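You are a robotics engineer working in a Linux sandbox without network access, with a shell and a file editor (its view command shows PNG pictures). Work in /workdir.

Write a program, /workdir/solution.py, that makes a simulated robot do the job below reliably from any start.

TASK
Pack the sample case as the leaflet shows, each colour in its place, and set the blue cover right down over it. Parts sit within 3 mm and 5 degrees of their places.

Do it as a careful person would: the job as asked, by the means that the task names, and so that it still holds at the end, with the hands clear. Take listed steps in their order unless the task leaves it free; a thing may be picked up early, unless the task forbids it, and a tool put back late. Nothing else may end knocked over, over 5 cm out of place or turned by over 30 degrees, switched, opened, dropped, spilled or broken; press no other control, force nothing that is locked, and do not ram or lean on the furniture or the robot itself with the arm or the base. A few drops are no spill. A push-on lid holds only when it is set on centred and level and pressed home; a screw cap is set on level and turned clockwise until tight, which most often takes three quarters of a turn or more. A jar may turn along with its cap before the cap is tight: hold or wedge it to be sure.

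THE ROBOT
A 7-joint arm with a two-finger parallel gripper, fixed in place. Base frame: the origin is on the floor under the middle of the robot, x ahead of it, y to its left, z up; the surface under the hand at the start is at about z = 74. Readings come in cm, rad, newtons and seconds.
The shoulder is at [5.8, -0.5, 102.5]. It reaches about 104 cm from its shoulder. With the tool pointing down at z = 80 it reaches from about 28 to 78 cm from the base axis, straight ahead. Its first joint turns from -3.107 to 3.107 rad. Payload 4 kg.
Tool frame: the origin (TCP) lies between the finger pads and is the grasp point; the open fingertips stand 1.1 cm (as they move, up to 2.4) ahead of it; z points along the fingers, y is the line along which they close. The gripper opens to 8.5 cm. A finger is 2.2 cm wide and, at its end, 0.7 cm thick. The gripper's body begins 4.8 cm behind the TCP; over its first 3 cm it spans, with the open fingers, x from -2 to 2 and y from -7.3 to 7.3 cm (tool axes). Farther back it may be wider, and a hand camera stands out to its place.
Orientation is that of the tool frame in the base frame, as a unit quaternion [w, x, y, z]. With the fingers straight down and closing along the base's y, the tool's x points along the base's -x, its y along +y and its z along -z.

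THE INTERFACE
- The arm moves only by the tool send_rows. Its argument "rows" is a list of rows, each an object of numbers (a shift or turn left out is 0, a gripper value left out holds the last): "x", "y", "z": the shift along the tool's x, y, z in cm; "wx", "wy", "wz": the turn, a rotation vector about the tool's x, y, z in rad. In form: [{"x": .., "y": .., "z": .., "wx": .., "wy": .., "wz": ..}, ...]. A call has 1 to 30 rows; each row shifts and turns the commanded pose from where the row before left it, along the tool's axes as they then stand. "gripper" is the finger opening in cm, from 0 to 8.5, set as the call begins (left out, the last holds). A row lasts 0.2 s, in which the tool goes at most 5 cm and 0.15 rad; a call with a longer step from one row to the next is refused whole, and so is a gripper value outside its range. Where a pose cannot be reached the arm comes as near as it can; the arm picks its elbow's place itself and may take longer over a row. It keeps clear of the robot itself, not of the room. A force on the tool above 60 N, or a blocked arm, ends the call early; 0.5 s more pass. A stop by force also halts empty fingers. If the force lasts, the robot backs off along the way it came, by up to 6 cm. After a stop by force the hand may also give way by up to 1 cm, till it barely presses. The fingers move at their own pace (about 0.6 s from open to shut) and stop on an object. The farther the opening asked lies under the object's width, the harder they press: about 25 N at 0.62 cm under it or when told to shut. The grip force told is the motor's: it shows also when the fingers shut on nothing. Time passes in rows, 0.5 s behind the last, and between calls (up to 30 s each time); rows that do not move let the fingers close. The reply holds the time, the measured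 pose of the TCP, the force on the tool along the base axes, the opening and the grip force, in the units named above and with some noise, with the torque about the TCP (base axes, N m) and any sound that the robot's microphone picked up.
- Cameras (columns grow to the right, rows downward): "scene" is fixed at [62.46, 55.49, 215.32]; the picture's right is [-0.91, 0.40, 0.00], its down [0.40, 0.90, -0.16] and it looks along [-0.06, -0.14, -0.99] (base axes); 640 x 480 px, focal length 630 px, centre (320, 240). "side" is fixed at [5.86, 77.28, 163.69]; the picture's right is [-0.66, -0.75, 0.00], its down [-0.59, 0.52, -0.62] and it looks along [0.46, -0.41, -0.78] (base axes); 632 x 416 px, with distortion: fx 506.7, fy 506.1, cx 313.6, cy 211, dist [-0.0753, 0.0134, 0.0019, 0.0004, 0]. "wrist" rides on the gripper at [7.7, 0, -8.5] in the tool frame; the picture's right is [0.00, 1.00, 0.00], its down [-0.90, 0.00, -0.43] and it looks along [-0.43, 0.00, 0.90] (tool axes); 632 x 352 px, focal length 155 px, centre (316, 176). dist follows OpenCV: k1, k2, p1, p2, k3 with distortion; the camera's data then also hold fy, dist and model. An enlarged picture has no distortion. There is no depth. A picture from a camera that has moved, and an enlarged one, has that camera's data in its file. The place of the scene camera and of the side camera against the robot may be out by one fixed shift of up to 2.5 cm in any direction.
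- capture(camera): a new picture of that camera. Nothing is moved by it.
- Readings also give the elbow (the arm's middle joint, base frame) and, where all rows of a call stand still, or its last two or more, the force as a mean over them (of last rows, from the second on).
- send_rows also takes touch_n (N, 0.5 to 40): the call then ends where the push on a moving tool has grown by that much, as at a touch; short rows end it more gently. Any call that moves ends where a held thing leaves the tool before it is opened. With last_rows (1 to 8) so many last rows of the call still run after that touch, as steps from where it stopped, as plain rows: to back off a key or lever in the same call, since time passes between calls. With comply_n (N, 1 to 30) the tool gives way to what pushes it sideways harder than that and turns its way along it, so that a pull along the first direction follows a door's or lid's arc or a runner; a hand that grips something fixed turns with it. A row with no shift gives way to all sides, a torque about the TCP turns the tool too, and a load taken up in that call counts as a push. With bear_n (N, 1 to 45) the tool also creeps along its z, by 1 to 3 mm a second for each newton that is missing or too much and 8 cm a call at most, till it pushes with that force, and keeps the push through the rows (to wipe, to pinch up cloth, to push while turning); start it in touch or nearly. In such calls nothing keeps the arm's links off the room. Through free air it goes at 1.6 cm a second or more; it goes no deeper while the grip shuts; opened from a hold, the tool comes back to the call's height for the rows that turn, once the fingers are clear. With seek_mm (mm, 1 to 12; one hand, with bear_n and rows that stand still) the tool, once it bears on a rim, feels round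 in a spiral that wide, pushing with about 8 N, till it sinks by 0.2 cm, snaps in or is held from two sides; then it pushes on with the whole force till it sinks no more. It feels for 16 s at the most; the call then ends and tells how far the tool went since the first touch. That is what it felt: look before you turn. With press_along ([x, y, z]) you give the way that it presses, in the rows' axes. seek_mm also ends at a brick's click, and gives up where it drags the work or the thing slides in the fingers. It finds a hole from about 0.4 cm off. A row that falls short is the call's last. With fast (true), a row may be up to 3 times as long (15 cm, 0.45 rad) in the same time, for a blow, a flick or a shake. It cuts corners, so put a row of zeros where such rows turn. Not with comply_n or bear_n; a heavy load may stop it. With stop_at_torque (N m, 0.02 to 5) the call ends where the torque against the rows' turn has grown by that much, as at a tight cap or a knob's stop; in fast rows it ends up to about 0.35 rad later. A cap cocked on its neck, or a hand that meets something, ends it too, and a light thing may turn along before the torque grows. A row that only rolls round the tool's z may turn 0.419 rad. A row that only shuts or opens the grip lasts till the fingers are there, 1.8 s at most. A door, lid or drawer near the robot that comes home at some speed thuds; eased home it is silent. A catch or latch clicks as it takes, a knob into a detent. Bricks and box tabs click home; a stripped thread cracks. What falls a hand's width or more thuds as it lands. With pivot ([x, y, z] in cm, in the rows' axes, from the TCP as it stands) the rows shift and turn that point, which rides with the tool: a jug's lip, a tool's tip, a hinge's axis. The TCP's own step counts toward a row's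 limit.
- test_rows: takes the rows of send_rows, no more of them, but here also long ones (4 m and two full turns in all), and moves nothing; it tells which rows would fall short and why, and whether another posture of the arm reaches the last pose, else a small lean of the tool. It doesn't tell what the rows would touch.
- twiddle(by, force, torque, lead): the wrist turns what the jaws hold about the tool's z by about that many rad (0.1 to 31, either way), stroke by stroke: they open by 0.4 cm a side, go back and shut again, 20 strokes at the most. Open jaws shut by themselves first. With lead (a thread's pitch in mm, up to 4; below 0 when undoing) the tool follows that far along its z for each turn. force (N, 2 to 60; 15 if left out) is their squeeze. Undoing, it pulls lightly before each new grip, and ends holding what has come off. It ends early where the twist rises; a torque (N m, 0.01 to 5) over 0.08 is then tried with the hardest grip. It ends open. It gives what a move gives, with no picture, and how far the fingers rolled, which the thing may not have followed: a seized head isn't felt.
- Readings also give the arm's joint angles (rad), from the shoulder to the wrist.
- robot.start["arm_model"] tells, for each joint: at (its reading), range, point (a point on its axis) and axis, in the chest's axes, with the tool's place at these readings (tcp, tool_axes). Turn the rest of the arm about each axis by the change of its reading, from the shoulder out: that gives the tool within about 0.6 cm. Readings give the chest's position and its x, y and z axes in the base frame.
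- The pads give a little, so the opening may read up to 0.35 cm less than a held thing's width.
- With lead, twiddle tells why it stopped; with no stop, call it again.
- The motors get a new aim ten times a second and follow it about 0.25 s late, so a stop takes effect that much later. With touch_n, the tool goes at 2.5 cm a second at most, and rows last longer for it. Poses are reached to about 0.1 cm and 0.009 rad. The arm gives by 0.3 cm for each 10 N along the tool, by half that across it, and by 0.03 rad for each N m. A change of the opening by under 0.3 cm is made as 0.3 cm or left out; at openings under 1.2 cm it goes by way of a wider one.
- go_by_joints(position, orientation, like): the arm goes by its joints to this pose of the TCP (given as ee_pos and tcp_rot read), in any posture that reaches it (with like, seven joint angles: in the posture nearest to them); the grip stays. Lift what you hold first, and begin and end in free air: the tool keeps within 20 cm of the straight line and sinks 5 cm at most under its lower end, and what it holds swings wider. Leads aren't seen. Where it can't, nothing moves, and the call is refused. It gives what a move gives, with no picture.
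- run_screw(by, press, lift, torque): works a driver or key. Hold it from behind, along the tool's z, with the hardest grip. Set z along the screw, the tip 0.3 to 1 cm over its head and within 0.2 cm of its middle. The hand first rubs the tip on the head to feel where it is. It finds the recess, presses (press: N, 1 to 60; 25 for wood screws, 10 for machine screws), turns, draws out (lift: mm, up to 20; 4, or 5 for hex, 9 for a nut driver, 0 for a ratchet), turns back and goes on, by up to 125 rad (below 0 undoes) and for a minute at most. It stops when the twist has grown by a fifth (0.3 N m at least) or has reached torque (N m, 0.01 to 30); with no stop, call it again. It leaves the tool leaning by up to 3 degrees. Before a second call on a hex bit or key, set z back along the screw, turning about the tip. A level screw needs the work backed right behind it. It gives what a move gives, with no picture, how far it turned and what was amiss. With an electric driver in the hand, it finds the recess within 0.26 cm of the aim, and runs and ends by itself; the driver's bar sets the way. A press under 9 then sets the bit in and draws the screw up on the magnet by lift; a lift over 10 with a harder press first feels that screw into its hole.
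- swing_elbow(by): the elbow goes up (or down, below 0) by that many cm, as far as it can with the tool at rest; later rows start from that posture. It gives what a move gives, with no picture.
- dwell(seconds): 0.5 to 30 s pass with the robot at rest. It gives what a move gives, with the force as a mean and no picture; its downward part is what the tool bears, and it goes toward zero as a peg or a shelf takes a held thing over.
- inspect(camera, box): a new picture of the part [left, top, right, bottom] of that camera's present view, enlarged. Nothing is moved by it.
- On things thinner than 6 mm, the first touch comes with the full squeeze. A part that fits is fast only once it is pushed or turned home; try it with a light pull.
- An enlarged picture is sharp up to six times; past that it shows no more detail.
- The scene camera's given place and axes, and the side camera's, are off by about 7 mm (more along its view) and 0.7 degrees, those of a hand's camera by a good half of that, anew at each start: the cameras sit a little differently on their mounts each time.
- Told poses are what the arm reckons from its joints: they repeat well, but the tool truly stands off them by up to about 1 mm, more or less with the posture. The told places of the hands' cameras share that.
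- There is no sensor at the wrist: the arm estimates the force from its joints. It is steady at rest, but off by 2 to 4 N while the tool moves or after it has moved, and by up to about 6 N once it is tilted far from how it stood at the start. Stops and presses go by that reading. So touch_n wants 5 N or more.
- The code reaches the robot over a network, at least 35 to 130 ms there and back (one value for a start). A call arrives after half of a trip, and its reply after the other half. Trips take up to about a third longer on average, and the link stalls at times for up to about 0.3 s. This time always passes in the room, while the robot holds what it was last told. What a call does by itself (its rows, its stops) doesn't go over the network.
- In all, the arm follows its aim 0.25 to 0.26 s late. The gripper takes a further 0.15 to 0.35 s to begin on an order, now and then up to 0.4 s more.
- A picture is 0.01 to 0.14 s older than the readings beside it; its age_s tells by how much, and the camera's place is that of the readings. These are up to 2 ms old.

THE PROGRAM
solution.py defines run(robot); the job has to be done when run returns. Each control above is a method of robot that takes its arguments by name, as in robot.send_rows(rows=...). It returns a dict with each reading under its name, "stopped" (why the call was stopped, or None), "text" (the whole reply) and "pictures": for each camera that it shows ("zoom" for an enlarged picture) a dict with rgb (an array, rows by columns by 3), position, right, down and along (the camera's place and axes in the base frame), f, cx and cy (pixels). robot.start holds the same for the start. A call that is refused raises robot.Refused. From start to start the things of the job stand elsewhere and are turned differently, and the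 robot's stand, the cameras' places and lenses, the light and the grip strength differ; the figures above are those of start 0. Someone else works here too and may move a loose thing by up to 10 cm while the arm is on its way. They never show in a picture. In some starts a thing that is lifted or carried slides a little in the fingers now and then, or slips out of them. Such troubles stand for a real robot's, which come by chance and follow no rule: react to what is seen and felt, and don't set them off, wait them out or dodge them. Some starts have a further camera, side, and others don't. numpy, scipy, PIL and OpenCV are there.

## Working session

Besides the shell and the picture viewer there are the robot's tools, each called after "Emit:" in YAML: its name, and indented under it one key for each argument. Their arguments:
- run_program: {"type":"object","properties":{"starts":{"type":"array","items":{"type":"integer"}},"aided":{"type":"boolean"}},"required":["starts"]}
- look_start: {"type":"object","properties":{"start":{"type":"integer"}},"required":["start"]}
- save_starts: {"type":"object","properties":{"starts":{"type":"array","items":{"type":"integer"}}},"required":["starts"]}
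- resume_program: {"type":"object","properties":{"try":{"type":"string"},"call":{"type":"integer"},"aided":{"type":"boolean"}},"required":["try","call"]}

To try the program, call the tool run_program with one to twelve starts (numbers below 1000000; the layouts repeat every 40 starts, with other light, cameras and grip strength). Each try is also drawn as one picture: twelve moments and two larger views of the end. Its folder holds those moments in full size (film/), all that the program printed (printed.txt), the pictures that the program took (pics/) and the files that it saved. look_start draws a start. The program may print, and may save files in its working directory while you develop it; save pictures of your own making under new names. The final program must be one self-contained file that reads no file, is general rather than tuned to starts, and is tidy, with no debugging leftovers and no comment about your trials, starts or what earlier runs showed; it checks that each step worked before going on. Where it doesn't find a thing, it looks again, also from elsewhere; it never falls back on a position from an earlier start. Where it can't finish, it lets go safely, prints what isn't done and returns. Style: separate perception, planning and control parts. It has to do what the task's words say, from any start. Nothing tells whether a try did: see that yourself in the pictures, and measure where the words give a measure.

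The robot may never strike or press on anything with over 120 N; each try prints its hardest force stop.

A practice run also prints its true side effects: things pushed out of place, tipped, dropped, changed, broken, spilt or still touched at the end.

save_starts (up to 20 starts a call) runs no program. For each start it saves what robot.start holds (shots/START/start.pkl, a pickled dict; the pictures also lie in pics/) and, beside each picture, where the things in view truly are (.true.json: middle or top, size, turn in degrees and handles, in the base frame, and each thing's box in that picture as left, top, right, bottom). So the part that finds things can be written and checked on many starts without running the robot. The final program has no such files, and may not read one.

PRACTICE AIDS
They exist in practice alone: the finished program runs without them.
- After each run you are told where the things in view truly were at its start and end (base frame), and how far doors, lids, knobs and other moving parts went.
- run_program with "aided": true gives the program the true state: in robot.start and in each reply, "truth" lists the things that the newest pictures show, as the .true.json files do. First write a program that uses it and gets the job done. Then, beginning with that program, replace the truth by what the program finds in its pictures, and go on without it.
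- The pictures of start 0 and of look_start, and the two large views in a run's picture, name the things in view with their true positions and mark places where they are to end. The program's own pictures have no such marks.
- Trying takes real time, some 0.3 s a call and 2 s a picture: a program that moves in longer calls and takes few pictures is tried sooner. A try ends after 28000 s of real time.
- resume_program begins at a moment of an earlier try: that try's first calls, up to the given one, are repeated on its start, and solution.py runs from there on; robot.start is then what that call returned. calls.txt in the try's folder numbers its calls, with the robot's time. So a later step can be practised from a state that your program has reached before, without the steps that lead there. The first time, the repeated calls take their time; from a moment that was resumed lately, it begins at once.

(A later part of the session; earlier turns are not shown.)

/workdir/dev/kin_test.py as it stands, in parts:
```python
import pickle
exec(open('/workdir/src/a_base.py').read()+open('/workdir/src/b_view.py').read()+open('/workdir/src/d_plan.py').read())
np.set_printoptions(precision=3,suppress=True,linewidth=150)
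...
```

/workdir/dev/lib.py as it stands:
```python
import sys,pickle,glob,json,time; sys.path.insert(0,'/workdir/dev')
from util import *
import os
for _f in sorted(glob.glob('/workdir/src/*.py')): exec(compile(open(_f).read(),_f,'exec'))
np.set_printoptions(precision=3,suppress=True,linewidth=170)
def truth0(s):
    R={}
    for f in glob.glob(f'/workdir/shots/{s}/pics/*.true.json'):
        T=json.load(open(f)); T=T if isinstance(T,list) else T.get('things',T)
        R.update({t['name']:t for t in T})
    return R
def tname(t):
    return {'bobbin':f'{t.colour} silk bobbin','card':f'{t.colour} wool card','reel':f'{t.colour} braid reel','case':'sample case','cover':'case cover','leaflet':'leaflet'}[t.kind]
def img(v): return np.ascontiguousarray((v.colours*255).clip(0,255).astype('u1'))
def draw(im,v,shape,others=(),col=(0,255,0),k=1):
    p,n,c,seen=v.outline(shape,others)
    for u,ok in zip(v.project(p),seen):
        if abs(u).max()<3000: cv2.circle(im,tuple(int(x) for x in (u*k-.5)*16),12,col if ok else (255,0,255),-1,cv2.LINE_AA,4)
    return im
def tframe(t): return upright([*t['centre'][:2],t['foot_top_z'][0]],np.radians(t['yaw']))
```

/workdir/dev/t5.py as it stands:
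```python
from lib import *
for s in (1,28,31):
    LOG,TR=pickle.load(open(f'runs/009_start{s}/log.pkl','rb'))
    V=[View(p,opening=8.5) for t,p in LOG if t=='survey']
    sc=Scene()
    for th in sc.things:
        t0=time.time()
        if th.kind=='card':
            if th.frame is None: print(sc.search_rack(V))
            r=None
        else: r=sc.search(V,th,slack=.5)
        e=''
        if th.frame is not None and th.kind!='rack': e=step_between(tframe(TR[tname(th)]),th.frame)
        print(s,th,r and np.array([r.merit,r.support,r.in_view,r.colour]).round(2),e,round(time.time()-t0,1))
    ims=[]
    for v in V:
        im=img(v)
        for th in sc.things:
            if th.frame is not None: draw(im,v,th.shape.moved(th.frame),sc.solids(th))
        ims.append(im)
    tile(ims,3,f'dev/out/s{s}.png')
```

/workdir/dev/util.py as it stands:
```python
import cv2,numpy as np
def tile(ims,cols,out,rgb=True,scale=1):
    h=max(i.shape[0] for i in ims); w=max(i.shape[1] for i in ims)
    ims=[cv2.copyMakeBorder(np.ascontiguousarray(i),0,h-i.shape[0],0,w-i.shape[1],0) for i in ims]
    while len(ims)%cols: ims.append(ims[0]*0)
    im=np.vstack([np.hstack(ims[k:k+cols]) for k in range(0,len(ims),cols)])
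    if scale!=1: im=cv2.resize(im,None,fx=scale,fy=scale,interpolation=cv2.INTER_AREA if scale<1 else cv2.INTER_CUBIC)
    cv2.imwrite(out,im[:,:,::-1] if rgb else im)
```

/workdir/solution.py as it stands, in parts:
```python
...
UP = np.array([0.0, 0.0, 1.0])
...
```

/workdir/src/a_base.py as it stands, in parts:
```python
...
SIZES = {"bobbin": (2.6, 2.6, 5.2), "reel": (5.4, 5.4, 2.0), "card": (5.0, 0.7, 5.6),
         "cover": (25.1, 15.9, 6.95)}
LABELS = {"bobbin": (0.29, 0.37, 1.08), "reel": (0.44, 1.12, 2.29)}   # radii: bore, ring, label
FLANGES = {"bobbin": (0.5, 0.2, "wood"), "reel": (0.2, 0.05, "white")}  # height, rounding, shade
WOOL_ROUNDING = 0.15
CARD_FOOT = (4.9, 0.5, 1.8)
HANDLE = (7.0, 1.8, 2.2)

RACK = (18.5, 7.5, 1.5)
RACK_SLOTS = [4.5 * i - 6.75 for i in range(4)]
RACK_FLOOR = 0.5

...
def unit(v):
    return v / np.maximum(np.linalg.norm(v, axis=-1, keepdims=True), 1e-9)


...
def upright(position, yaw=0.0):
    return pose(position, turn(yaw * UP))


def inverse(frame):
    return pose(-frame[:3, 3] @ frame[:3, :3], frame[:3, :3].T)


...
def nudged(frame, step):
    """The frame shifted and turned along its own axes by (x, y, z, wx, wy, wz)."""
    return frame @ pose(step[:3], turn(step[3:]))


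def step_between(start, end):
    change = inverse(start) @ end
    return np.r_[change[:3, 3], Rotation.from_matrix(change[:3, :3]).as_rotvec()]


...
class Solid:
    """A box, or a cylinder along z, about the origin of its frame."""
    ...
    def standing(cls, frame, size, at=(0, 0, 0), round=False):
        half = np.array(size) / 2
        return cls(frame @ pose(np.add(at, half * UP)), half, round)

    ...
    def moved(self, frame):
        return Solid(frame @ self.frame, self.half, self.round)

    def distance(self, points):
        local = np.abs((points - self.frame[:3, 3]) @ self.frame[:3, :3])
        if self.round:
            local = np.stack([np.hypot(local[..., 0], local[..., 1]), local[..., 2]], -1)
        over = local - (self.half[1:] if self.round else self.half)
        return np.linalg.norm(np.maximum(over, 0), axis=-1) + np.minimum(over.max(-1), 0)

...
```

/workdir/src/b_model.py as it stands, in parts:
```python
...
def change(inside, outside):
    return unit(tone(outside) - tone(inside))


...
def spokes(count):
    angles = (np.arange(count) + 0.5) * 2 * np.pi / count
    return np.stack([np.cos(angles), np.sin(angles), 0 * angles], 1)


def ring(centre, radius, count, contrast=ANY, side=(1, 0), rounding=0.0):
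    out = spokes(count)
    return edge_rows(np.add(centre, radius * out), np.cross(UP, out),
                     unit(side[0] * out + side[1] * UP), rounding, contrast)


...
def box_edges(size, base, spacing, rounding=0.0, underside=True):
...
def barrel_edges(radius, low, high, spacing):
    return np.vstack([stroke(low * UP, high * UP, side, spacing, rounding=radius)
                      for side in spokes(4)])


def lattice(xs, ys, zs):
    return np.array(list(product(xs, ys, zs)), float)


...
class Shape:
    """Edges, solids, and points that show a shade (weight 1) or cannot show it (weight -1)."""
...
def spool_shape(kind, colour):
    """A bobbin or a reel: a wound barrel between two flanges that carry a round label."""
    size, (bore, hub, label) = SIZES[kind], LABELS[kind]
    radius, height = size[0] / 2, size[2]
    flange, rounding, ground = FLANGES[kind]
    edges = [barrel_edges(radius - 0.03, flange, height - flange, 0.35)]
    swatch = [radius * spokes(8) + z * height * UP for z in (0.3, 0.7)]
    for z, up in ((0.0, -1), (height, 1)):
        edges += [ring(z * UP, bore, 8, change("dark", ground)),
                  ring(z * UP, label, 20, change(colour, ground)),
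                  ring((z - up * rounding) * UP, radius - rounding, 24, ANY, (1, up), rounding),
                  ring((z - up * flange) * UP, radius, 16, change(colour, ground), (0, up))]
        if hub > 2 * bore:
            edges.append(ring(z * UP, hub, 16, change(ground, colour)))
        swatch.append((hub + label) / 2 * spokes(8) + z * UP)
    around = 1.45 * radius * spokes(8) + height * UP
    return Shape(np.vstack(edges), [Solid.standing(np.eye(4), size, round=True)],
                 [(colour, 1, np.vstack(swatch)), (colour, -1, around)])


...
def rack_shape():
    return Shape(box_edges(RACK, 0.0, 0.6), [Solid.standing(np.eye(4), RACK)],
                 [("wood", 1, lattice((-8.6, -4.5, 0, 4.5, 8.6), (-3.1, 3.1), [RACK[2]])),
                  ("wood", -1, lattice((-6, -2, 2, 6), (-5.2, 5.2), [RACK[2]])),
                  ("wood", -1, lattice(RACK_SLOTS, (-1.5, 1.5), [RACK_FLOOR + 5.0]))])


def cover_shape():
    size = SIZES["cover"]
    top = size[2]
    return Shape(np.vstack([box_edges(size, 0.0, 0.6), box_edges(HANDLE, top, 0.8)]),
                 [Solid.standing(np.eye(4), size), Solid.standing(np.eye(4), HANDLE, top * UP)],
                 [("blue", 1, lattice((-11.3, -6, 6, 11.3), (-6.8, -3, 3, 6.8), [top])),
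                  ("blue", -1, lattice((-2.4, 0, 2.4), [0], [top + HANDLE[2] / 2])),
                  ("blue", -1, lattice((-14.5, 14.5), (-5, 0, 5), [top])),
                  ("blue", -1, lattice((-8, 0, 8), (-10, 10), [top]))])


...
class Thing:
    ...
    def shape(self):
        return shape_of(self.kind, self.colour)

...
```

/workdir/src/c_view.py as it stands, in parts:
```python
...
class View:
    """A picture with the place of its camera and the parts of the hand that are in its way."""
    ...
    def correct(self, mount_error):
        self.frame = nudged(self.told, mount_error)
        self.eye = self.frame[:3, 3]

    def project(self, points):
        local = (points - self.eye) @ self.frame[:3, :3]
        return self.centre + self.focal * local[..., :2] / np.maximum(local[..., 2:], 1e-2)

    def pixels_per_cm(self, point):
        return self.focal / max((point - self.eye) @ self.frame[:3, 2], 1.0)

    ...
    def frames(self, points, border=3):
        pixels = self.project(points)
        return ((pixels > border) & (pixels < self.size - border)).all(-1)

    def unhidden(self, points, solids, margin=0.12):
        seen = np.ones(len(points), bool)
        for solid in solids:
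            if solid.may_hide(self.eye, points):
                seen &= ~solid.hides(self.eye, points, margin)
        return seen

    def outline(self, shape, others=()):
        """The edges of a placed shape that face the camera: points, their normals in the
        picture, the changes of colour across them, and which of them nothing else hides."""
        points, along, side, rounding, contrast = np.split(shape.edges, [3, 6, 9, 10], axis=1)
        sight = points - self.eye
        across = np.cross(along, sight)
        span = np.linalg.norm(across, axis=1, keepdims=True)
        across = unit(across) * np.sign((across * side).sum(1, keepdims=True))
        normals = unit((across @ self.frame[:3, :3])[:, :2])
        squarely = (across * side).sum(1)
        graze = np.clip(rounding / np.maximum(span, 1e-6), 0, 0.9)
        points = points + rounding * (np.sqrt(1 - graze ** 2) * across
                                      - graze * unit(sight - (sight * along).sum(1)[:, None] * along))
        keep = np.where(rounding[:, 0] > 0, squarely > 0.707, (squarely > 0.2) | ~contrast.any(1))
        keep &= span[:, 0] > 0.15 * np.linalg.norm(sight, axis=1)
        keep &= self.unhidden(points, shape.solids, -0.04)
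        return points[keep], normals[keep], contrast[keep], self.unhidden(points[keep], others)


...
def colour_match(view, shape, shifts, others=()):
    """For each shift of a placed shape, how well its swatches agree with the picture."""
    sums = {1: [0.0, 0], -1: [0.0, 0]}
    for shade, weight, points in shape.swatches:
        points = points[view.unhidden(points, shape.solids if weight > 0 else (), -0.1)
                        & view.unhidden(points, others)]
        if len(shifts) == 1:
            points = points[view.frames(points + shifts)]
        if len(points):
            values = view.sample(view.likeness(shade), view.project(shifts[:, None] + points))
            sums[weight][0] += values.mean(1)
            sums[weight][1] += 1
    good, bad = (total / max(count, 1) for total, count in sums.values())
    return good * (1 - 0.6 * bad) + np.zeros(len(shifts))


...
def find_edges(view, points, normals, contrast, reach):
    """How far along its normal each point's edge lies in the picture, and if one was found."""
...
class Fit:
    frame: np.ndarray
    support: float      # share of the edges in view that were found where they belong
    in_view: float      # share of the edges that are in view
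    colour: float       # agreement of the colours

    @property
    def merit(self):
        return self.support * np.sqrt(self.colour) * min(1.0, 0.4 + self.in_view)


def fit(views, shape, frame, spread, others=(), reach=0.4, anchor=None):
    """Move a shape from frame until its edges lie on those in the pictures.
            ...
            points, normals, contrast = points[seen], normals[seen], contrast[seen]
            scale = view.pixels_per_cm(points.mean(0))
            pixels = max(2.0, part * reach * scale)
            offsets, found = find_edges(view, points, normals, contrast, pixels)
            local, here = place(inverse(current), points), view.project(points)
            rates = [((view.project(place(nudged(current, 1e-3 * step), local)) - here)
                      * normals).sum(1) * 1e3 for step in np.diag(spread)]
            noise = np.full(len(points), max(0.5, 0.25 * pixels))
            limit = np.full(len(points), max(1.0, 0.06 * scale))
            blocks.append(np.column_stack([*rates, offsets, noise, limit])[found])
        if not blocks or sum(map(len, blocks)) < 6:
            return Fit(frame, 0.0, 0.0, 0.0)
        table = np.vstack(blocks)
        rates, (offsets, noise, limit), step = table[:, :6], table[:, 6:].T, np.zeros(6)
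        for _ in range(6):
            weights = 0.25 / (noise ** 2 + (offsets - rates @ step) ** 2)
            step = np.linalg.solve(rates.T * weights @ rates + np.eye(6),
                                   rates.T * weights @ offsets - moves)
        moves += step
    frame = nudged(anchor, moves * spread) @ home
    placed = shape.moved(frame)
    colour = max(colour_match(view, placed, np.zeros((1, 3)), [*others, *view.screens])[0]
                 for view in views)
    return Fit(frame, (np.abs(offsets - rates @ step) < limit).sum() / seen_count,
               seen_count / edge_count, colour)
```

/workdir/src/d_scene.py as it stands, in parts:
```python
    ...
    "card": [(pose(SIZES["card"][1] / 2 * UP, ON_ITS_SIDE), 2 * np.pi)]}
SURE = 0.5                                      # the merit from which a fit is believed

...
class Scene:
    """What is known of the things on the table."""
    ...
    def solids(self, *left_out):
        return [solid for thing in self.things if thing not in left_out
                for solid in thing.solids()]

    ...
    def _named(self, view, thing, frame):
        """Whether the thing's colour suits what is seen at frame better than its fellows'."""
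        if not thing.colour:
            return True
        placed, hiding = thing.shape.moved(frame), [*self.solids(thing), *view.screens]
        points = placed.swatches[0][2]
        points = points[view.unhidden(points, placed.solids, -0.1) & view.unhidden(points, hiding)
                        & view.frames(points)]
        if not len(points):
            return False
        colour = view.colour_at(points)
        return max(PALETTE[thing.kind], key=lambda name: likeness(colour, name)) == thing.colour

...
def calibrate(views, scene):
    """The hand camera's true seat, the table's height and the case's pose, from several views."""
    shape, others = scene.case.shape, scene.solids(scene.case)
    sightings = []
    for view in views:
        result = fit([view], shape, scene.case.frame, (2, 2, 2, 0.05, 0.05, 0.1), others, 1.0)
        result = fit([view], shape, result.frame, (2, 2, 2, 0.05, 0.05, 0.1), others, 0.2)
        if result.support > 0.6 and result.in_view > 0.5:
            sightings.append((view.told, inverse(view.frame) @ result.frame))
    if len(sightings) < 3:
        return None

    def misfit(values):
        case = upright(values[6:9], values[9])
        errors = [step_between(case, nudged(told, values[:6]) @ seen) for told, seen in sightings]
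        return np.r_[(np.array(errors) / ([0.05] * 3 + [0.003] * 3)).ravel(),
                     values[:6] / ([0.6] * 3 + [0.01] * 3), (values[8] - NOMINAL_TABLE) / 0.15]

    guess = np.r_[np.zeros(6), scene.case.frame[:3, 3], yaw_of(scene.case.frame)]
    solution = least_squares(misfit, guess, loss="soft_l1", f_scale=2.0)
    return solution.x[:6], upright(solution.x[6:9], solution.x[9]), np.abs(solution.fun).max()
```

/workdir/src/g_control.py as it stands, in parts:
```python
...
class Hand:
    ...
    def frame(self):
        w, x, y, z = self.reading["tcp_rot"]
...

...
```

View /workdir/dev/out/a.png

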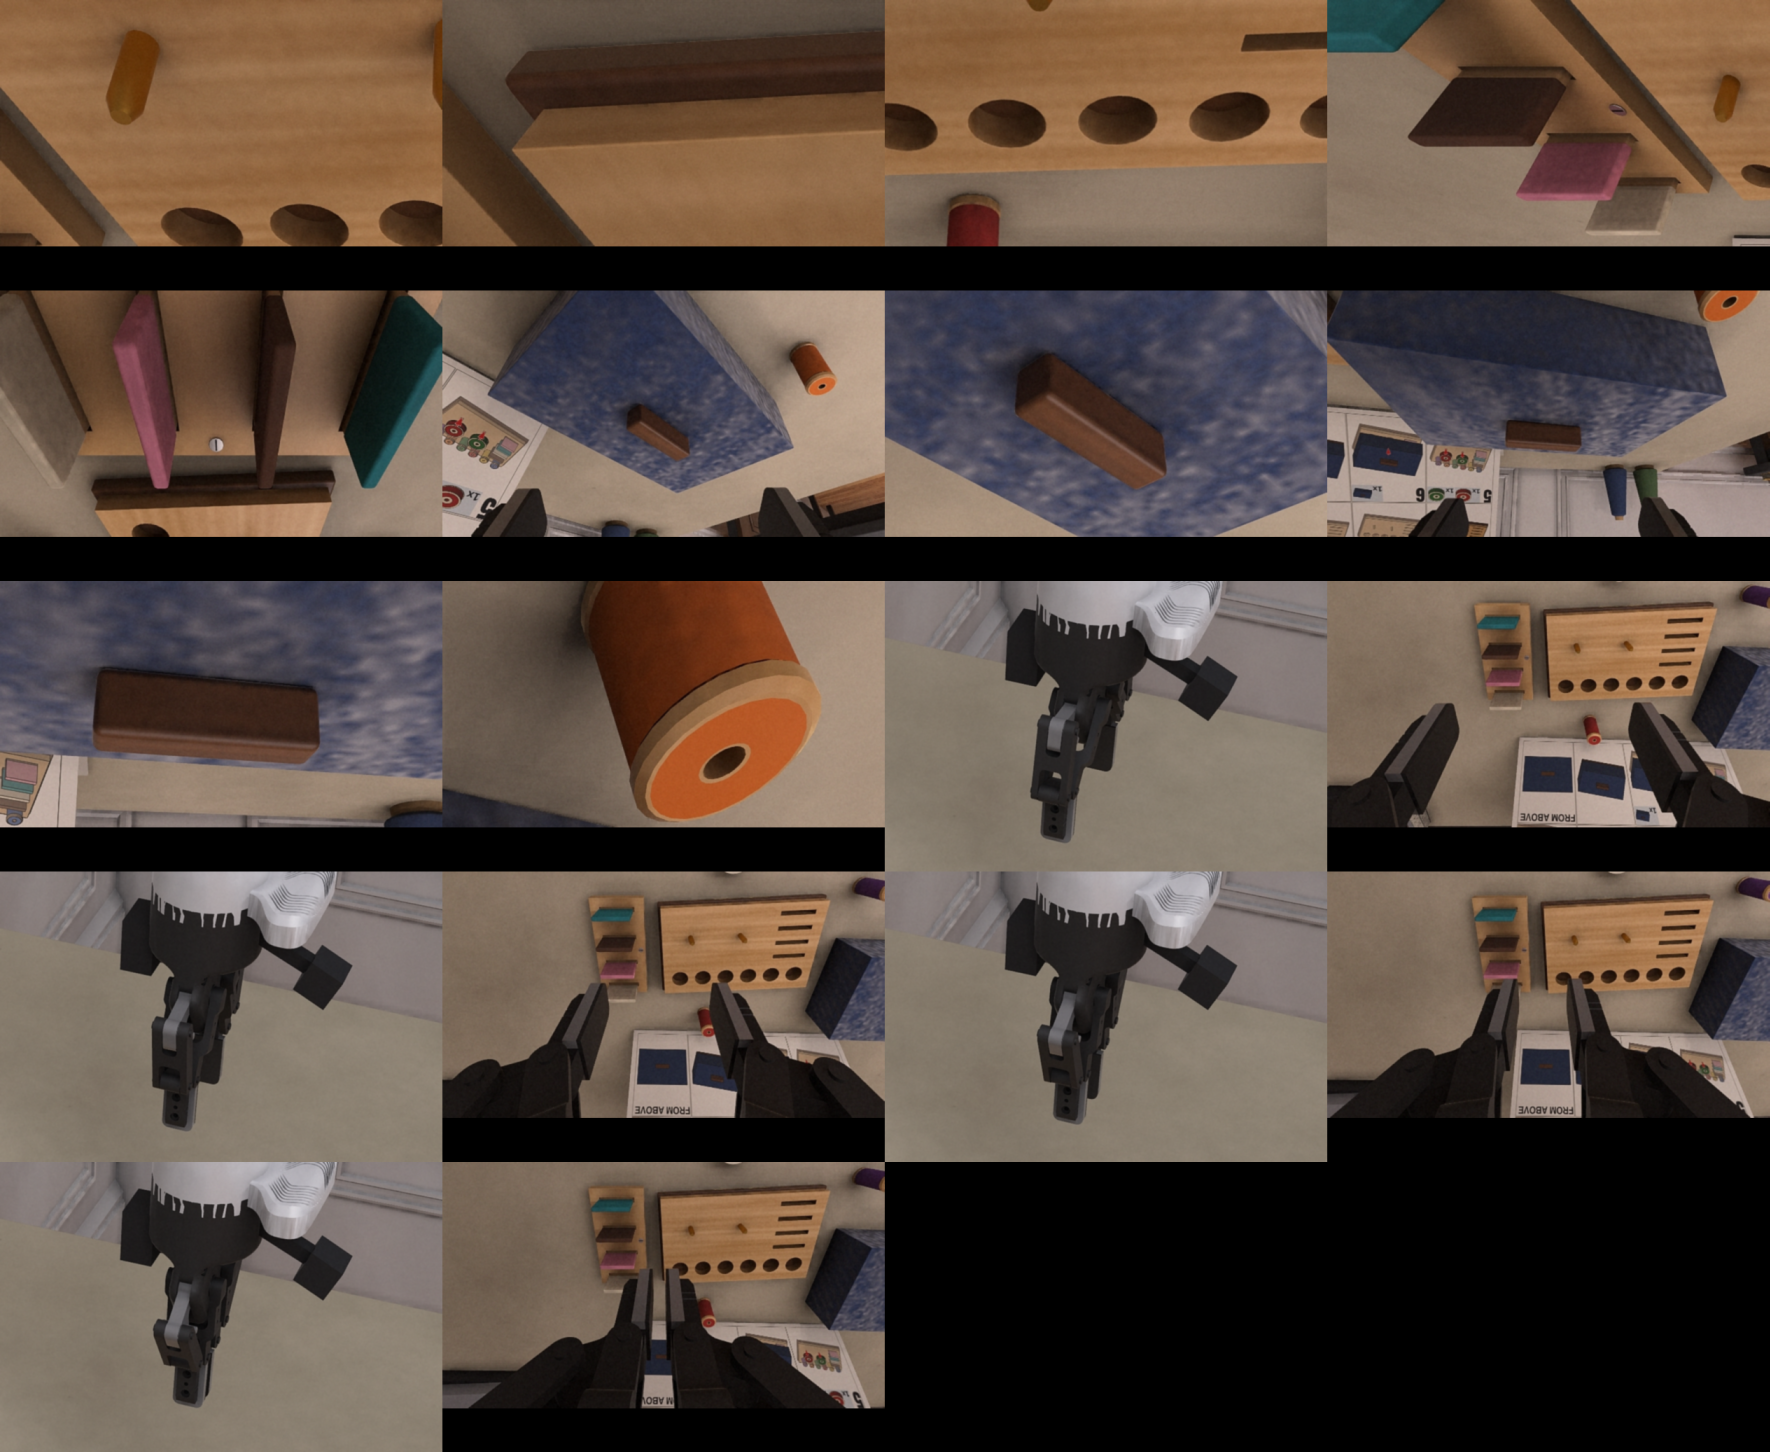

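```bash
cd /workdir && cat >> dev/lib.py <<'E'
def dimfit(items,build,p0,free,reach=.15,iters=6,pose_free=(0,1,5),verbose=True):
    """items: [(views,frame,others)], build(p)->Shape with stable row order. Fits named dims."""
    p=dict(p0); F=[it[1] for it in items]
    def pts(v,sh):
        points,along,side,rounding,contrast=np.split(sh.edges,[3,6,9,10],axis=1)
        sight=points-v.eye; ac=np.cross(along,sight); span=np.linalg.norm(ac,axis=1,keepdims=True)
        ac=unit(ac)*np.sign((ac*side).sum(1,keepdims=True)); g=np.clip(rounding/span,0,.9)
        return points+rounding*(np.sqrt(1-g*g)*ac-g*unit(sight-(sight*along).sum(1)[:,None]*along))
    for it in range(iters):
        M=[]; sh=build(p); rc=reach*(1-.7*it/iters)
        for k,(V,_,oth) in enumerate(items):
            s=sh.moved(F[k])
            for v in V:
                P,N,C,seen=v.outline(s,[*oth,*v.screens]); seen&=v.frames(P)
                if seen.sum()<5: continue
                A=pts(v,s); idx=np.array([np.abs(A-q).sum(1).argmin() for q in P[seen]])
                off,ok=find_edges(v,P[seen],N[seen],C[seen],max(2,rc*v.pixels_per_cm(P[seen].mean(0))))
                M.append((k,v,idx[ok],(v.project(P[seen])+off[:,None]*N[seen])[ok],N[seen][ok]))
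        n=len(pose_free)
        def fr(z,k): d=np.zeros(6); d[list(pose_free)]=z[len(free)+n*k:len(free)+n*k+n]; return nudged(F[k],d)
        def res(z):
            s=build({**p,**dict(zip(free,z))}); S=[s.moved(fr(z,k)) for k in range(len(F))]
            return np.concatenate([((v.project(pts(v,S[k])[i])-q)*N).sum(1) for k,v,i,q,N in M]+[3*(z[:len(free)]-[p0[f] for f in free]),z[len(free):]])
        r=least_squares(res,np.r_[[p[f] for f in free],np.zeros(n*len(F))],loss='cauchy',f_scale=.6)
        p.update(zip(free,r.x)); F=[fr(r.x,k) for k in range(len(F))]
    if verbose: print({k:round(float(p[k]),3) for k in free},'med px',np.median(abs(r.fun)).round(2),len(r.fun))
    return p,F
def load(s):
    if s==2:
        L=pickle.load(open('/workdir/runs/007_start2/log.pkl','rb')); TR=truth0(2)
        V=[View(l[2]['pictures']['zoom'],opening=l[1]['width']) for l in L[:17]]; C=V[:7]
    else:
        LOG,TR=pickle.load(open(f'/workdir/runs/009_start{s}/log.pkl','rb'))
        V=C=[View(p,opening=8.5) for t,p in LOG if t in('calib','survey')]
    sc=Scene(); sc.case.frame=tframe(TR['sample case'])
    m,Cf,e=calibrate(C,sc)
    for v in V: v.correct(m)
    for th in sc.things:
        if tname(th) in TR if th.kind not in('rack','leaflet') else 0: th.frame=tframe(TR[tname(th)])
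    sc.case.frame=Cf
    return V,sc,TR
E
cat > dev/t8.py <<'E'
from lib import *
D={s:load(s) for s in (2,1,28,31)}
def bob(p,col='orange'):
    E=[barrel_edges(p['rs'],.6,4.6,.3)]
    for z,up in((0,-1),(5.2,1)):
        E+=[ring(z*UP,p['bore'],12,change('dark','wood')),ring(z*UP,p['lab'],32,change(col,'wood')),
            ring((z-up*p['rho'])*UP,p['R']-p['rho'],32,ANY,(1,up),p['rho']),ring((z-up*p['fl'])*UP,p['R'],32,change(col,'wood'),(0,up))]
    return Shape(np.vstack(E),[Solid.standing(np.eye(4),(2*p['rs'],)*2+(5.2,),round=True)]+[Solid.standing(np.eye(4),(2.6,2.6,.3),z*UP,True) for z in(.2,4.7)],[])
V,sc,TR=D[2]; th=sc.parts[1]
F=fit([V[16]],th.shape,th.frame,(1,1,.01,0,0,0),reach=.5).frame
p,(F,)=dimfit([([V[16],V[12],V[14]],F,[])],bob,dict(rs=1.2,bore=.29,lab=1.06,R=1.3,rho=.2,fl=.5),['rs','bore','lab','rho','fl','R'],reach=.1)
ims=[draw(img(V[16]),V[16],bob(p).moved(F))]
def cov(p):
    return Shape(np.vstack([box_edges((25,16,7),0,.6)*np.r_[p['x']/25,p['y']/16,p['z']/7,np.ones(10)],box_edges((7,1.8,2.2),0,.4,.2,False)*np.r_[(p['hx']-2*p['hr'])/6.6,(p['hy']-2*p['hr'])/1.4,(p['hz']-p['hr'])/2,np.ones(6),p['hr']/.2,1,1,1]+np.r_[0,0,p['z'],np.zeros(10)]]),[Solid.standing(np.eye(4),(p['x'],p['y'],p['z'])),Solid.standing(np.eye(4),(p['hx'],p['hy'],p['hz']),p['z']*UP)],[])
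items=[(V,fit(V,sc.cover.shape,sc.cover.frame,(1,1,0,0,0,.1),reach=.5).frame,sc.solids(sc.cover)) for V,sc,_ in D.values()]
p,F=dimfit(items,cov,dict(x=25.2,y=16,z=6.95,hx=7,hy=1.8,hz=2.2,hr=.2),['x','y','z','hx','hy','hz','hr'],reach=.3)
ims+=[draw(img(v),v,cov(p).moved(F[0])) for v in D[2][0][12:15]]
def rack(p):
    return Shape(np.vstack([box_edges((18,7,1),0,.6)*np.r_[p['x']/18,p['y']/7,p['z'],np.ones(10)]]),[Solid.standing(np.eye(4),(p['x'],p['y'],p['z']))],[])
items=[]
for V,sc,TR in D.values():
    P=np.array([c.frame[:3,3] for c in sc.parts if c.kind=='card']); d=P[-1]-P[0]
    items.append((V,upright([*P.mean(0)[:2],74],np.arctan2(d[1],d[0])),sc.solids()))
p,F=dimfit(items,rack,dict(x=18.5,y=7.5,z=1.5),['x','y','z'],reach=.8,iters=10)
ims+=[draw(img(v),v,rack(p).moved(F[0]),items[0][2]) for v in D[2][0][10:12]]
def card(p):
    r=p['r']
    return Shape(box_edges((5,.7,3.8),0,.25,.15,False)*np.r_[(p['x']-2*r)/4.7,(p['y']-2*r)/.4,(p['z']-1.8-r)/3.65,np.ones(6),r/.15,1,1,1]+np.r_[0,0,1.8,np.zeros(10)],[Solid.standing(np.eye(4),(p['x'],p['y'],p['z']-1.8),1.8*UP)],[])
V,sc,TR=D[2]; cards=[c for c in sc.parts if c.kind=='card']
p,F=dimfit([(V[:12],c.frame,sc.solids(c)) for c in cards],card,dict(x=5,y=.7,z=5.6,r=.15),['x','y','z','r'],pose_free=(0,1,3,5))
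print([step_between(c.frame,f) for c,f in zip(cards,F)])
for f in F:
    for k in (0,1): draw(ims[4+k],V[10+k],card(p).moved(f),col=(255,255,0))
def reel(p):
    col='red';E=[barrel_edges(p['rs'],.3,1.7,.3)]
    for z,up in((0,-1),(2,1)):
        E+=[ring(z*UP,p['bore'],12,change('dark','white')),ring(z*UP,p['lab'],32,change(col,'white')),ring(z*UP,p['hub'],24,change('white',col)),
            ring((z-up*.05)*UP,p['R']-.05,32,ANY,(1,up),.05),ring((z-up*p['fl'])*UP,p['R'],32,change(col,'white'),(0,up))]
    return Shape(np.vstack(E),[Solid.standing(np.eye(4),(2*p['rs'],)*2+(2,),round=True),Solid.standing(np.eye(4),(5.4,5.4,.2),1.8*UP,True)],[])
items=[(V,sc.parts[10].frame,sc.solids(sc.parts[10])) for V,sc,_ in D.values()]
p,F=dimfit(items,reel,dict(rs=2.55,bore=.44,lab=2.29,hub=1.12,R=2.7,fl=.2),['rs','bore','lab','hub','R','fl'],reach=.25)
tile(ims,3,'dev/out/a.png')
E
time python3 dev/t8.py
```

```text
{'rs': 1.244, 'bore': 0.287, 'lab': 1.08, 'rho': 0.346, 'fl': 0.52, 'R': 1.311} med px 0.45 251
{'x': 25.158, 'y': 15.962, 'z': 6.969, 'hx': 7.028, 'hy': 1.789, 'hz': 2.209, 'hr': 0.27} med px 0.3 2068
{'x': 17.537, 'y': 8.0, 'z': 1.569} med px 0.25 1612
{'x': 5.048, 'y': 0.661, 'z': 5.672, 'r': 0.199} med px 0.18 533
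[array([ 0.096, -0.06 , -0.   ,  0.004, -0.   , -0.006]), array([ 0.103, -0.066, -0.   ,  0.001, -0.   , -0.005]), array([ 0.12 , -0.066, -0.   ,  0.   , -0.   , -0.003]), array([ 0.134,  0.09 , -0.001,  0.013,  0.   , -0.003])]
{'rs': 2.55, 'bore': 0.366, 'lab': 2.28, 'hub': 1.127, 'R': 2.648, 'fl': 0.302} med px 0.37 1438
real	0m25.423s
user	0m43.374s
sys	0m0.439s
```

View /workdir/dev/out/a.png

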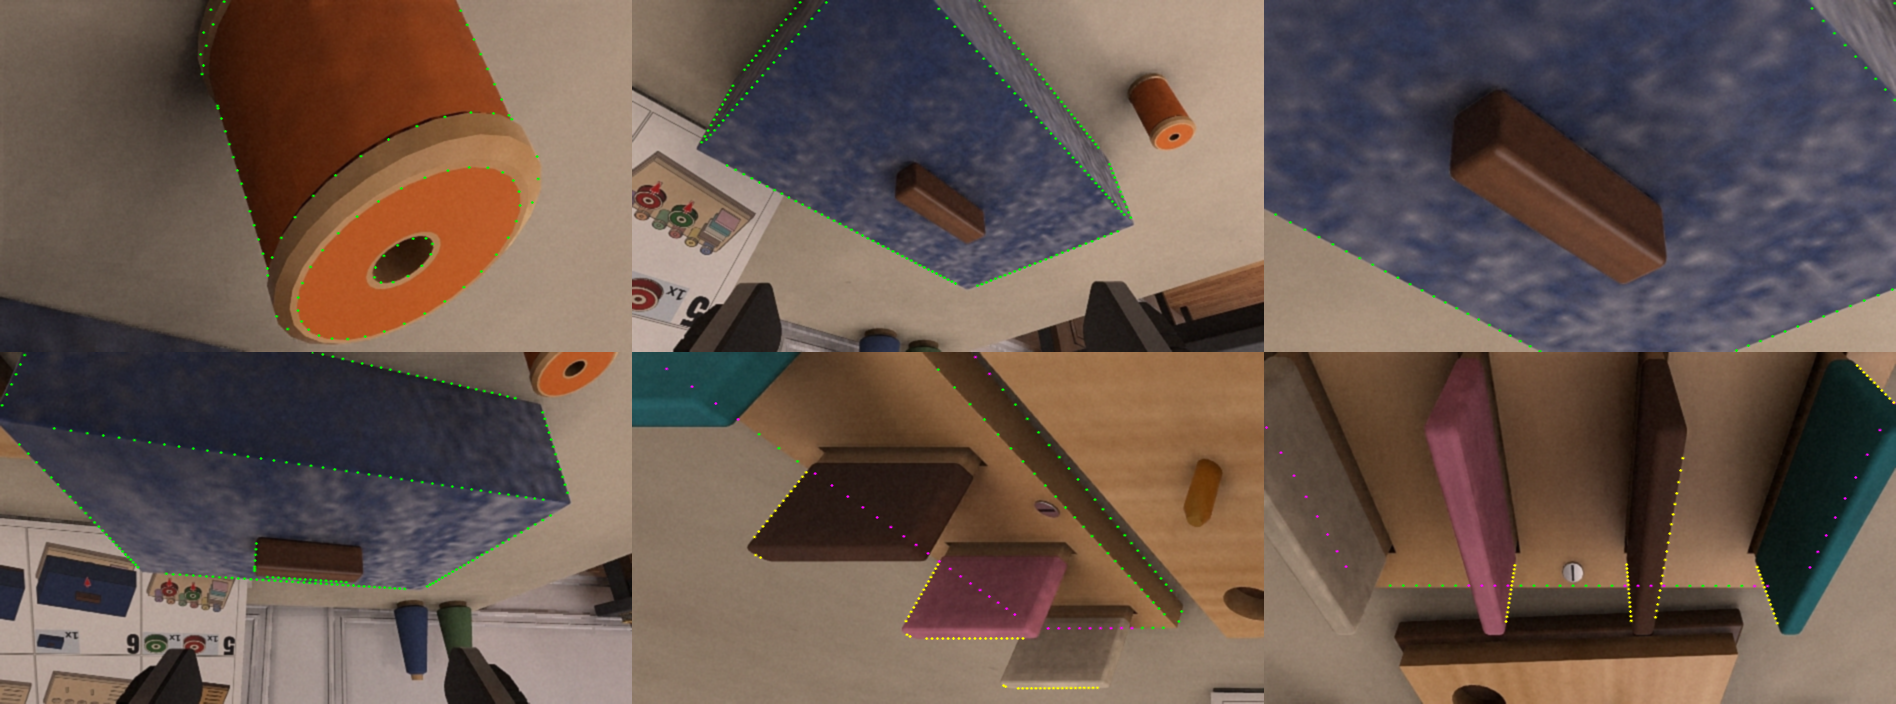

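```bash
cd /workdir && python3 - <<'E'
def sub(f,*pairs):
    s=open(f).read()
    for a,b in zip(pairs[::2],pairs[1::2]):
        assert s.count(a)==1,(f,a,s.count(a)); s=s.replace(a,b)
    open(f,'w').write(s)
open('dev/ed.py','w').write('''def sub(f,*pairs):
    f='/workdir/src/'+f; s=open(f).read()
    for a,b in zip(pairs[::2],pairs[1::2]):
        assert s.count(a)==1,(f,a,s.count(a)); s=s.replace(a,b)
    open(f,'w').write(s)
def cut(f,a,b,new):
    f='/workdir/src/'+f; s=open(f).read(); i=s.index(a); j=s.index(b,i) if b else len(s)
    open(f,'w').write(s[:i]+new+s[j:])
''')
sub('src/a_base.py','"cover": (25.1, 15.9, 6.95)','"cover": (25.18, 15.98, 6.98)','RACK = (18.5, 7.5, 1.5)','RACK = (17.5, 8.0, 1.55)','RACK_FLOOR = 0.5','RACK_FLOOR = 0.55',
 'FLANGES = {"bobbin": (0.5, 0.2, "wood"), "reel": (0.2, 0.05, "white")}  # height, rounding, shade\nWOOL_ROUNDING = 0.15',
 '# A flange\'s height, rounding and shade, and the radius of the winding between the two.\nFLANGES = {"bobbin": (0.5, 0.3, "wood", 1.24), "reel": (0.25, 0.08, "white", 2.55)}\nWOOL_ROUNDING = 0.19',
 '"reel": (0.44, 1.12, 2.29)','"reel": (0.42, 1.12, 2.29)')
sub('src/b_model.py','flange, rounding, ground = FLANGES[kind]','flange, rounding, ground, winding = FLANGES[kind]','barrel_edges(radius - 0.03, flange, height - flange, 0.35)','barrel_edges(winding, flange, height - flange, 0.35)',
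 'swatch = [radius * spokes(8) + z * height * UP for z in (0.3, 0.7)]','swatch = [(radius - 0.28) * spokes(8) + z * height * UP for z in (0.3, 0.55)]',
 'box_edges(HANDLE, top, 0.8)','box_edges(HANDLE, top, 0.6, 0.27, False)',
 'lattice((-8.6, -4.5, 0, 4.5, 8.6), (-3.1, 3.1), [RACK[2]])','lattice((-8, -4.5, -2, 2, 4.5, 8), (-3.3, 3.3), [RACK[2]])','(-5.2, 5.2), [RACK[2]]','(-5.0, 5.0), [RACK[2]]')
sub('src/c_view.py','''        keep &= self.unhidden(points, shape.solids, -0.04)
''','''        keep &= self.unhidden(points + np.minimum(0.45 * rounding, 0.15) * across,
                              shape.solids, -0.04)
''','''        points = points[view.unhidden(points, shape.solids if weight > 0 else (), -0.1)
                        & view.unhidden(points, others)]
''','''        points = view.shown(points, shape, others)
''','''    def outline(self''','''    def shown(self, points, shape, others):
        """The swatch points that tell something: in sight on the shape, or well beside it."""
        on = np.min([solid.distance(points) for solid in shape.solids], axis=0) < 0.1
        beyond = self.eye + 3 * (points - self.eye)
        telling = np.where(on, self.unhidden(points, shape.solids, -0.3),
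                           self.unhidden(beyond, shape.solids, 0.2))
        return points[telling & self.unhidden(points, others)]

    def outline(self''','max(1.0, 0.06 * scale)','max(1.3, 0.06 * scale)',
'''    colour: float       # agreement of the colours
''','''    colour: float       # agreement of the colours
    doubt: np.ndarray = None    # covariance of the pose, along the anchor's axes
''','''            step = np.linalg.solve(rates.T * weights @ rates + np.eye(6),
                                   rates.T * weights @ offsets - moves)''','''            doubt = np.linalg.inv(rates.T * weights @ rates + np.eye(6))
            step = doubt @ (rates.T * weights @ offsets - moves)''','seen_count / edge_count, colour)','seen_count / edge_count, colour, doubt * np.outer(spread, spread))')
sub('src/d_scene.py','''        points = placed.swatches[0][2]
        points = points[view.unhidden(points, placed.solids, -0.1) & view.unhidden(points, hiding)
                        & view.frames(points)]
''','''        points = view.shown(placed.swatches[0][2], placed, hiding)
        points = points[view.frames(points)]
''','SURE = 0.5 ','SURE = 0.4 ',
'''            sightings.append((view.told, inverse(view.frame) @ result.frame))''','''            doubt = result.doubt + np.diag([0.04] * 3 + [0.0015] * 3) ** 2
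            sightings.append((view.told, inverse(view.frame) @ result.frame,
                              np.linalg.inv(np.linalg.cholesky(doubt))))''',
'''        errors = [step_between(case, nudged(told, values[:6]) @ seen) for told, seen in sightings]
        return np.r_[(np.array(errors) / ([0.05] * 3 + [0.003] * 3)).ravel(),
                     values''','''        errors = [weight @ step_between(case, nudged(told, values[:6]) @ seen)
                  for told, seen, weight in sightings]
        return np.r_[np.ravel(errors), values''')
E
sed -i 's/if th.frame is None: print(sc.search_rack(V))/if th.frame is None and sc.rack.frame is not None: print(sc.search_rack(V)[1])/; s/    sc=Scene()$/    sc=Scene(); sc.case.frame=tframe(TR["sample case"]); m,_,e=calibrate(V+[View(p,opening=8.5) for t,p in LOG if t=="calib"],sc); print(m,e); sc=Scene(); [v.correct(m) for v in V]/; s/,slack=.5//' dev/t5.py; python3 dev/t5.py
```

```text
[ 0.331  0.039 -0.212 -0.    -0.005  0.01 ] 3.1700385820576287
1 leaflet [0.99 1.   0.62 0.97] [ 0.101 -9.694  0.013 -0.     0.     0.003] 2.1
1 case [0.89 0.94 1.   0.91] [ 0.049  0.121  0.026 -0.     0.    -0.002] 5.8
1 cover [0.97 0.99 0.82 0.96] [ 0.07  -0.083 -0.072  0.     0.    -3.141] 0.6
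1 rack [0.81 0.84 0.72 0.92]  2.6
1 red bobbin [0.55 0.64 1.   0.75] [ 0.072 -0.038 -0.004 -0.    -0.    -3.104] 0.3
1 orange bobbin [0.7  0.76 1.   0.84] [ 0.194 -0.058 -0.005  0.    -0.     2.916] 0.3
1 yellow bobbin [0.54 0.57 1.   0.88] [ 0.01   0.119 -0.007  0.    -0.     3.056] 0.2
1 green bobbin [0.7  0.75 1.   0.87] [ 0.265 -0.114 -0.008 -0.     0.     2.136] 0.3
1 blue bobbin [0.68 0.69 1.   0.95] [ 0.127 -0.157 -0.007 -0.    -0.     1.968] 1.1
1 purple bobbin [0.72 0.82 0.49 0.98] [ 0.089  0.018 -0.003  0.    -0.     0.611] 0.2
('cream', 'pink', 'brown', 'teal')
1 teal card None [ 0.114  0.005  0.031  0.    -0.     0.003] 0.0
1 brown card None [ 0.1    0.005  0.032  0.    -0.     0.003] 0.0
1 pink card None [ 0.086  0.005  0.033  0.    -0.     0.003] 0.0
1 cream card None [ 0.071  0.005  0.035  0.    -0.     0.003] 0.0
1 red reel [0.6  0.84 1.   0.51] [-0.093  0.209 -0.003  0.     0.    -1.676] 0.2
1 green reel [0.65 0.85 1.   0.58] [-0.119  0.03  -0.004 -0.    -0.    -1.41 ] 0.3
[-0.034  0.13  -0.492 -0.002 -0.004  0.   ] 2.678493688489973
28 leaflet [0.96 0.98 0.84 0.97] [ 0.188 -9.489  0.019 -0.     0.     0.006] 3.4
28 case [0.98 1.   0.93 0.95] [ 0.063  0.061  0.021  0.    -0.     0.   ] 5.3
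28 cover [1.  1.  0.9 1. ] [ 0.089 -0.016 -0.067 -0.     0.001  3.137] 0.7
28 rack [0.86 0.93 1.   0.86]  2.2
28 red bobbin [0.7  0.73 1.   0.92] [ 0.09  -0.017 -0.008 -0.     0.     1.758] 0.3
28 orange bobbin [0.78 0.84 1.   0.87] [-0.041  0.045 -0.009 -0.     0.     2.378] 0.2
28 yellow bobbin [0.74 0.75 1.   0.96] [ 0.138 -0.175 -0.002 -0.     0.    -0.443] 0.2
28 green bobbin [0.77 0.8  1.   0.92] [-0.056  0.148 -0.005 -0.     0.     3.067] 0.3
28 blue bobbin [0.69 0.73 1.   0.89] [ 0.051 -0.074 -0.003  0.     0.     3.078] 1.4
28 purple bobbin [0.69 0.75 1.   0.85] [ 0.115 -0.168 -0.002 -0.     0.     0.028] 0.2
('teal', 'brown', 'pink', 'cream')
28 teal card None [ 0.086 -0.031  0.062 -0.     0.    -3.139] 0.0
28 brown card None [ 0.076 -0.031  0.063 -0.     0.    -3.139] 0.0
28 pink card None [ 0.067 -0.031  0.064 -0.     0.    -3.139] 0.0
28 cream card None [ 0.057 -0.031  0.064 -0.     0.    -3.139] 0.0
28 red reel [0.64 0.9  1.   0.5 ] [ 0.018  0.228 -0.003  0.    -0.     3.055] 0.3
28 green reel [0.76 0.99 1.   0.59] [ 0.021  0.046  0.     0.    -0.     1.885] 0.3
[ 0.47   0.072  0.415  0.005  0.005 -0.004] 2.047912033332373
31 leaflet [0.94 0.97 0.79 0.94] [ 0.052 -9.474  0.008 -0.     0.     0.004] 3.2
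31 case [0.87 0.96 1.   0.83] [-0.035 -0.037  0.017 -0.     0.    -0.006] 8.2
31 cover [0.98 0.99 0.6  0.98] [ 0.032 -0.06  -0.016 -0.    -0.    -0.01 ] 0.9
31 rack [0.82 0.89 0.98 0.85]  3.9
31 red bobbin [0.82 0.83 0.6  0.96] [-0.049 -0.037 -0.001  0.    -0.     2.964] 0.5
31 orange bobbin [0.75 0.77 1.   0.95] [-0.101 -0.    -0.005 -0.    -0.     1.805] 1.0
31 yellow bobbin [0.75 0.82 1.   0.85] [ 0.069 -0.049 -0.007  0.     0.    -2.217] 0.1
31 green bobbin [0.57 0.75 1.   0.57] [ 0.035 -0.054 -0.004 -0.     0.    -2.775] 0.3
31 blue bobbin [0.72 0.86 1.   0.71] [ 0.141 -0.036 -0.002 -0.    -0.    -2.449] 1.0
31 purple bobbin [0.71 0.9  1.   0.62] [-0.002  0.059  0.001  0.    -0.    -0.277] 0.1
('teal', 'brown', 'pink', 'cream')
31 teal card None [ 0.113  0.034  0.02   0.     0.    -3.141] 0.0
31 brown card None [ 0.109  0.008  0.021  0.     0.    -3.141] 0.0
31 pink card None [ 0.105 -0.017  0.022  0.     0.    -3.141] 0.0
31 cream card None [ 0.102 -0.043  0.023  0.     0.    -3.141] 0.0
31 red reel [0.77 0.88 1.   0.78] [ 0.052  0.085 -0.008 -0.     0.     1.248] 0.5
31 green reel [0.73 1.   1.   0.54] [ 0.001  0.145 -0.006  0.     0.    -2.862] 0.3
```

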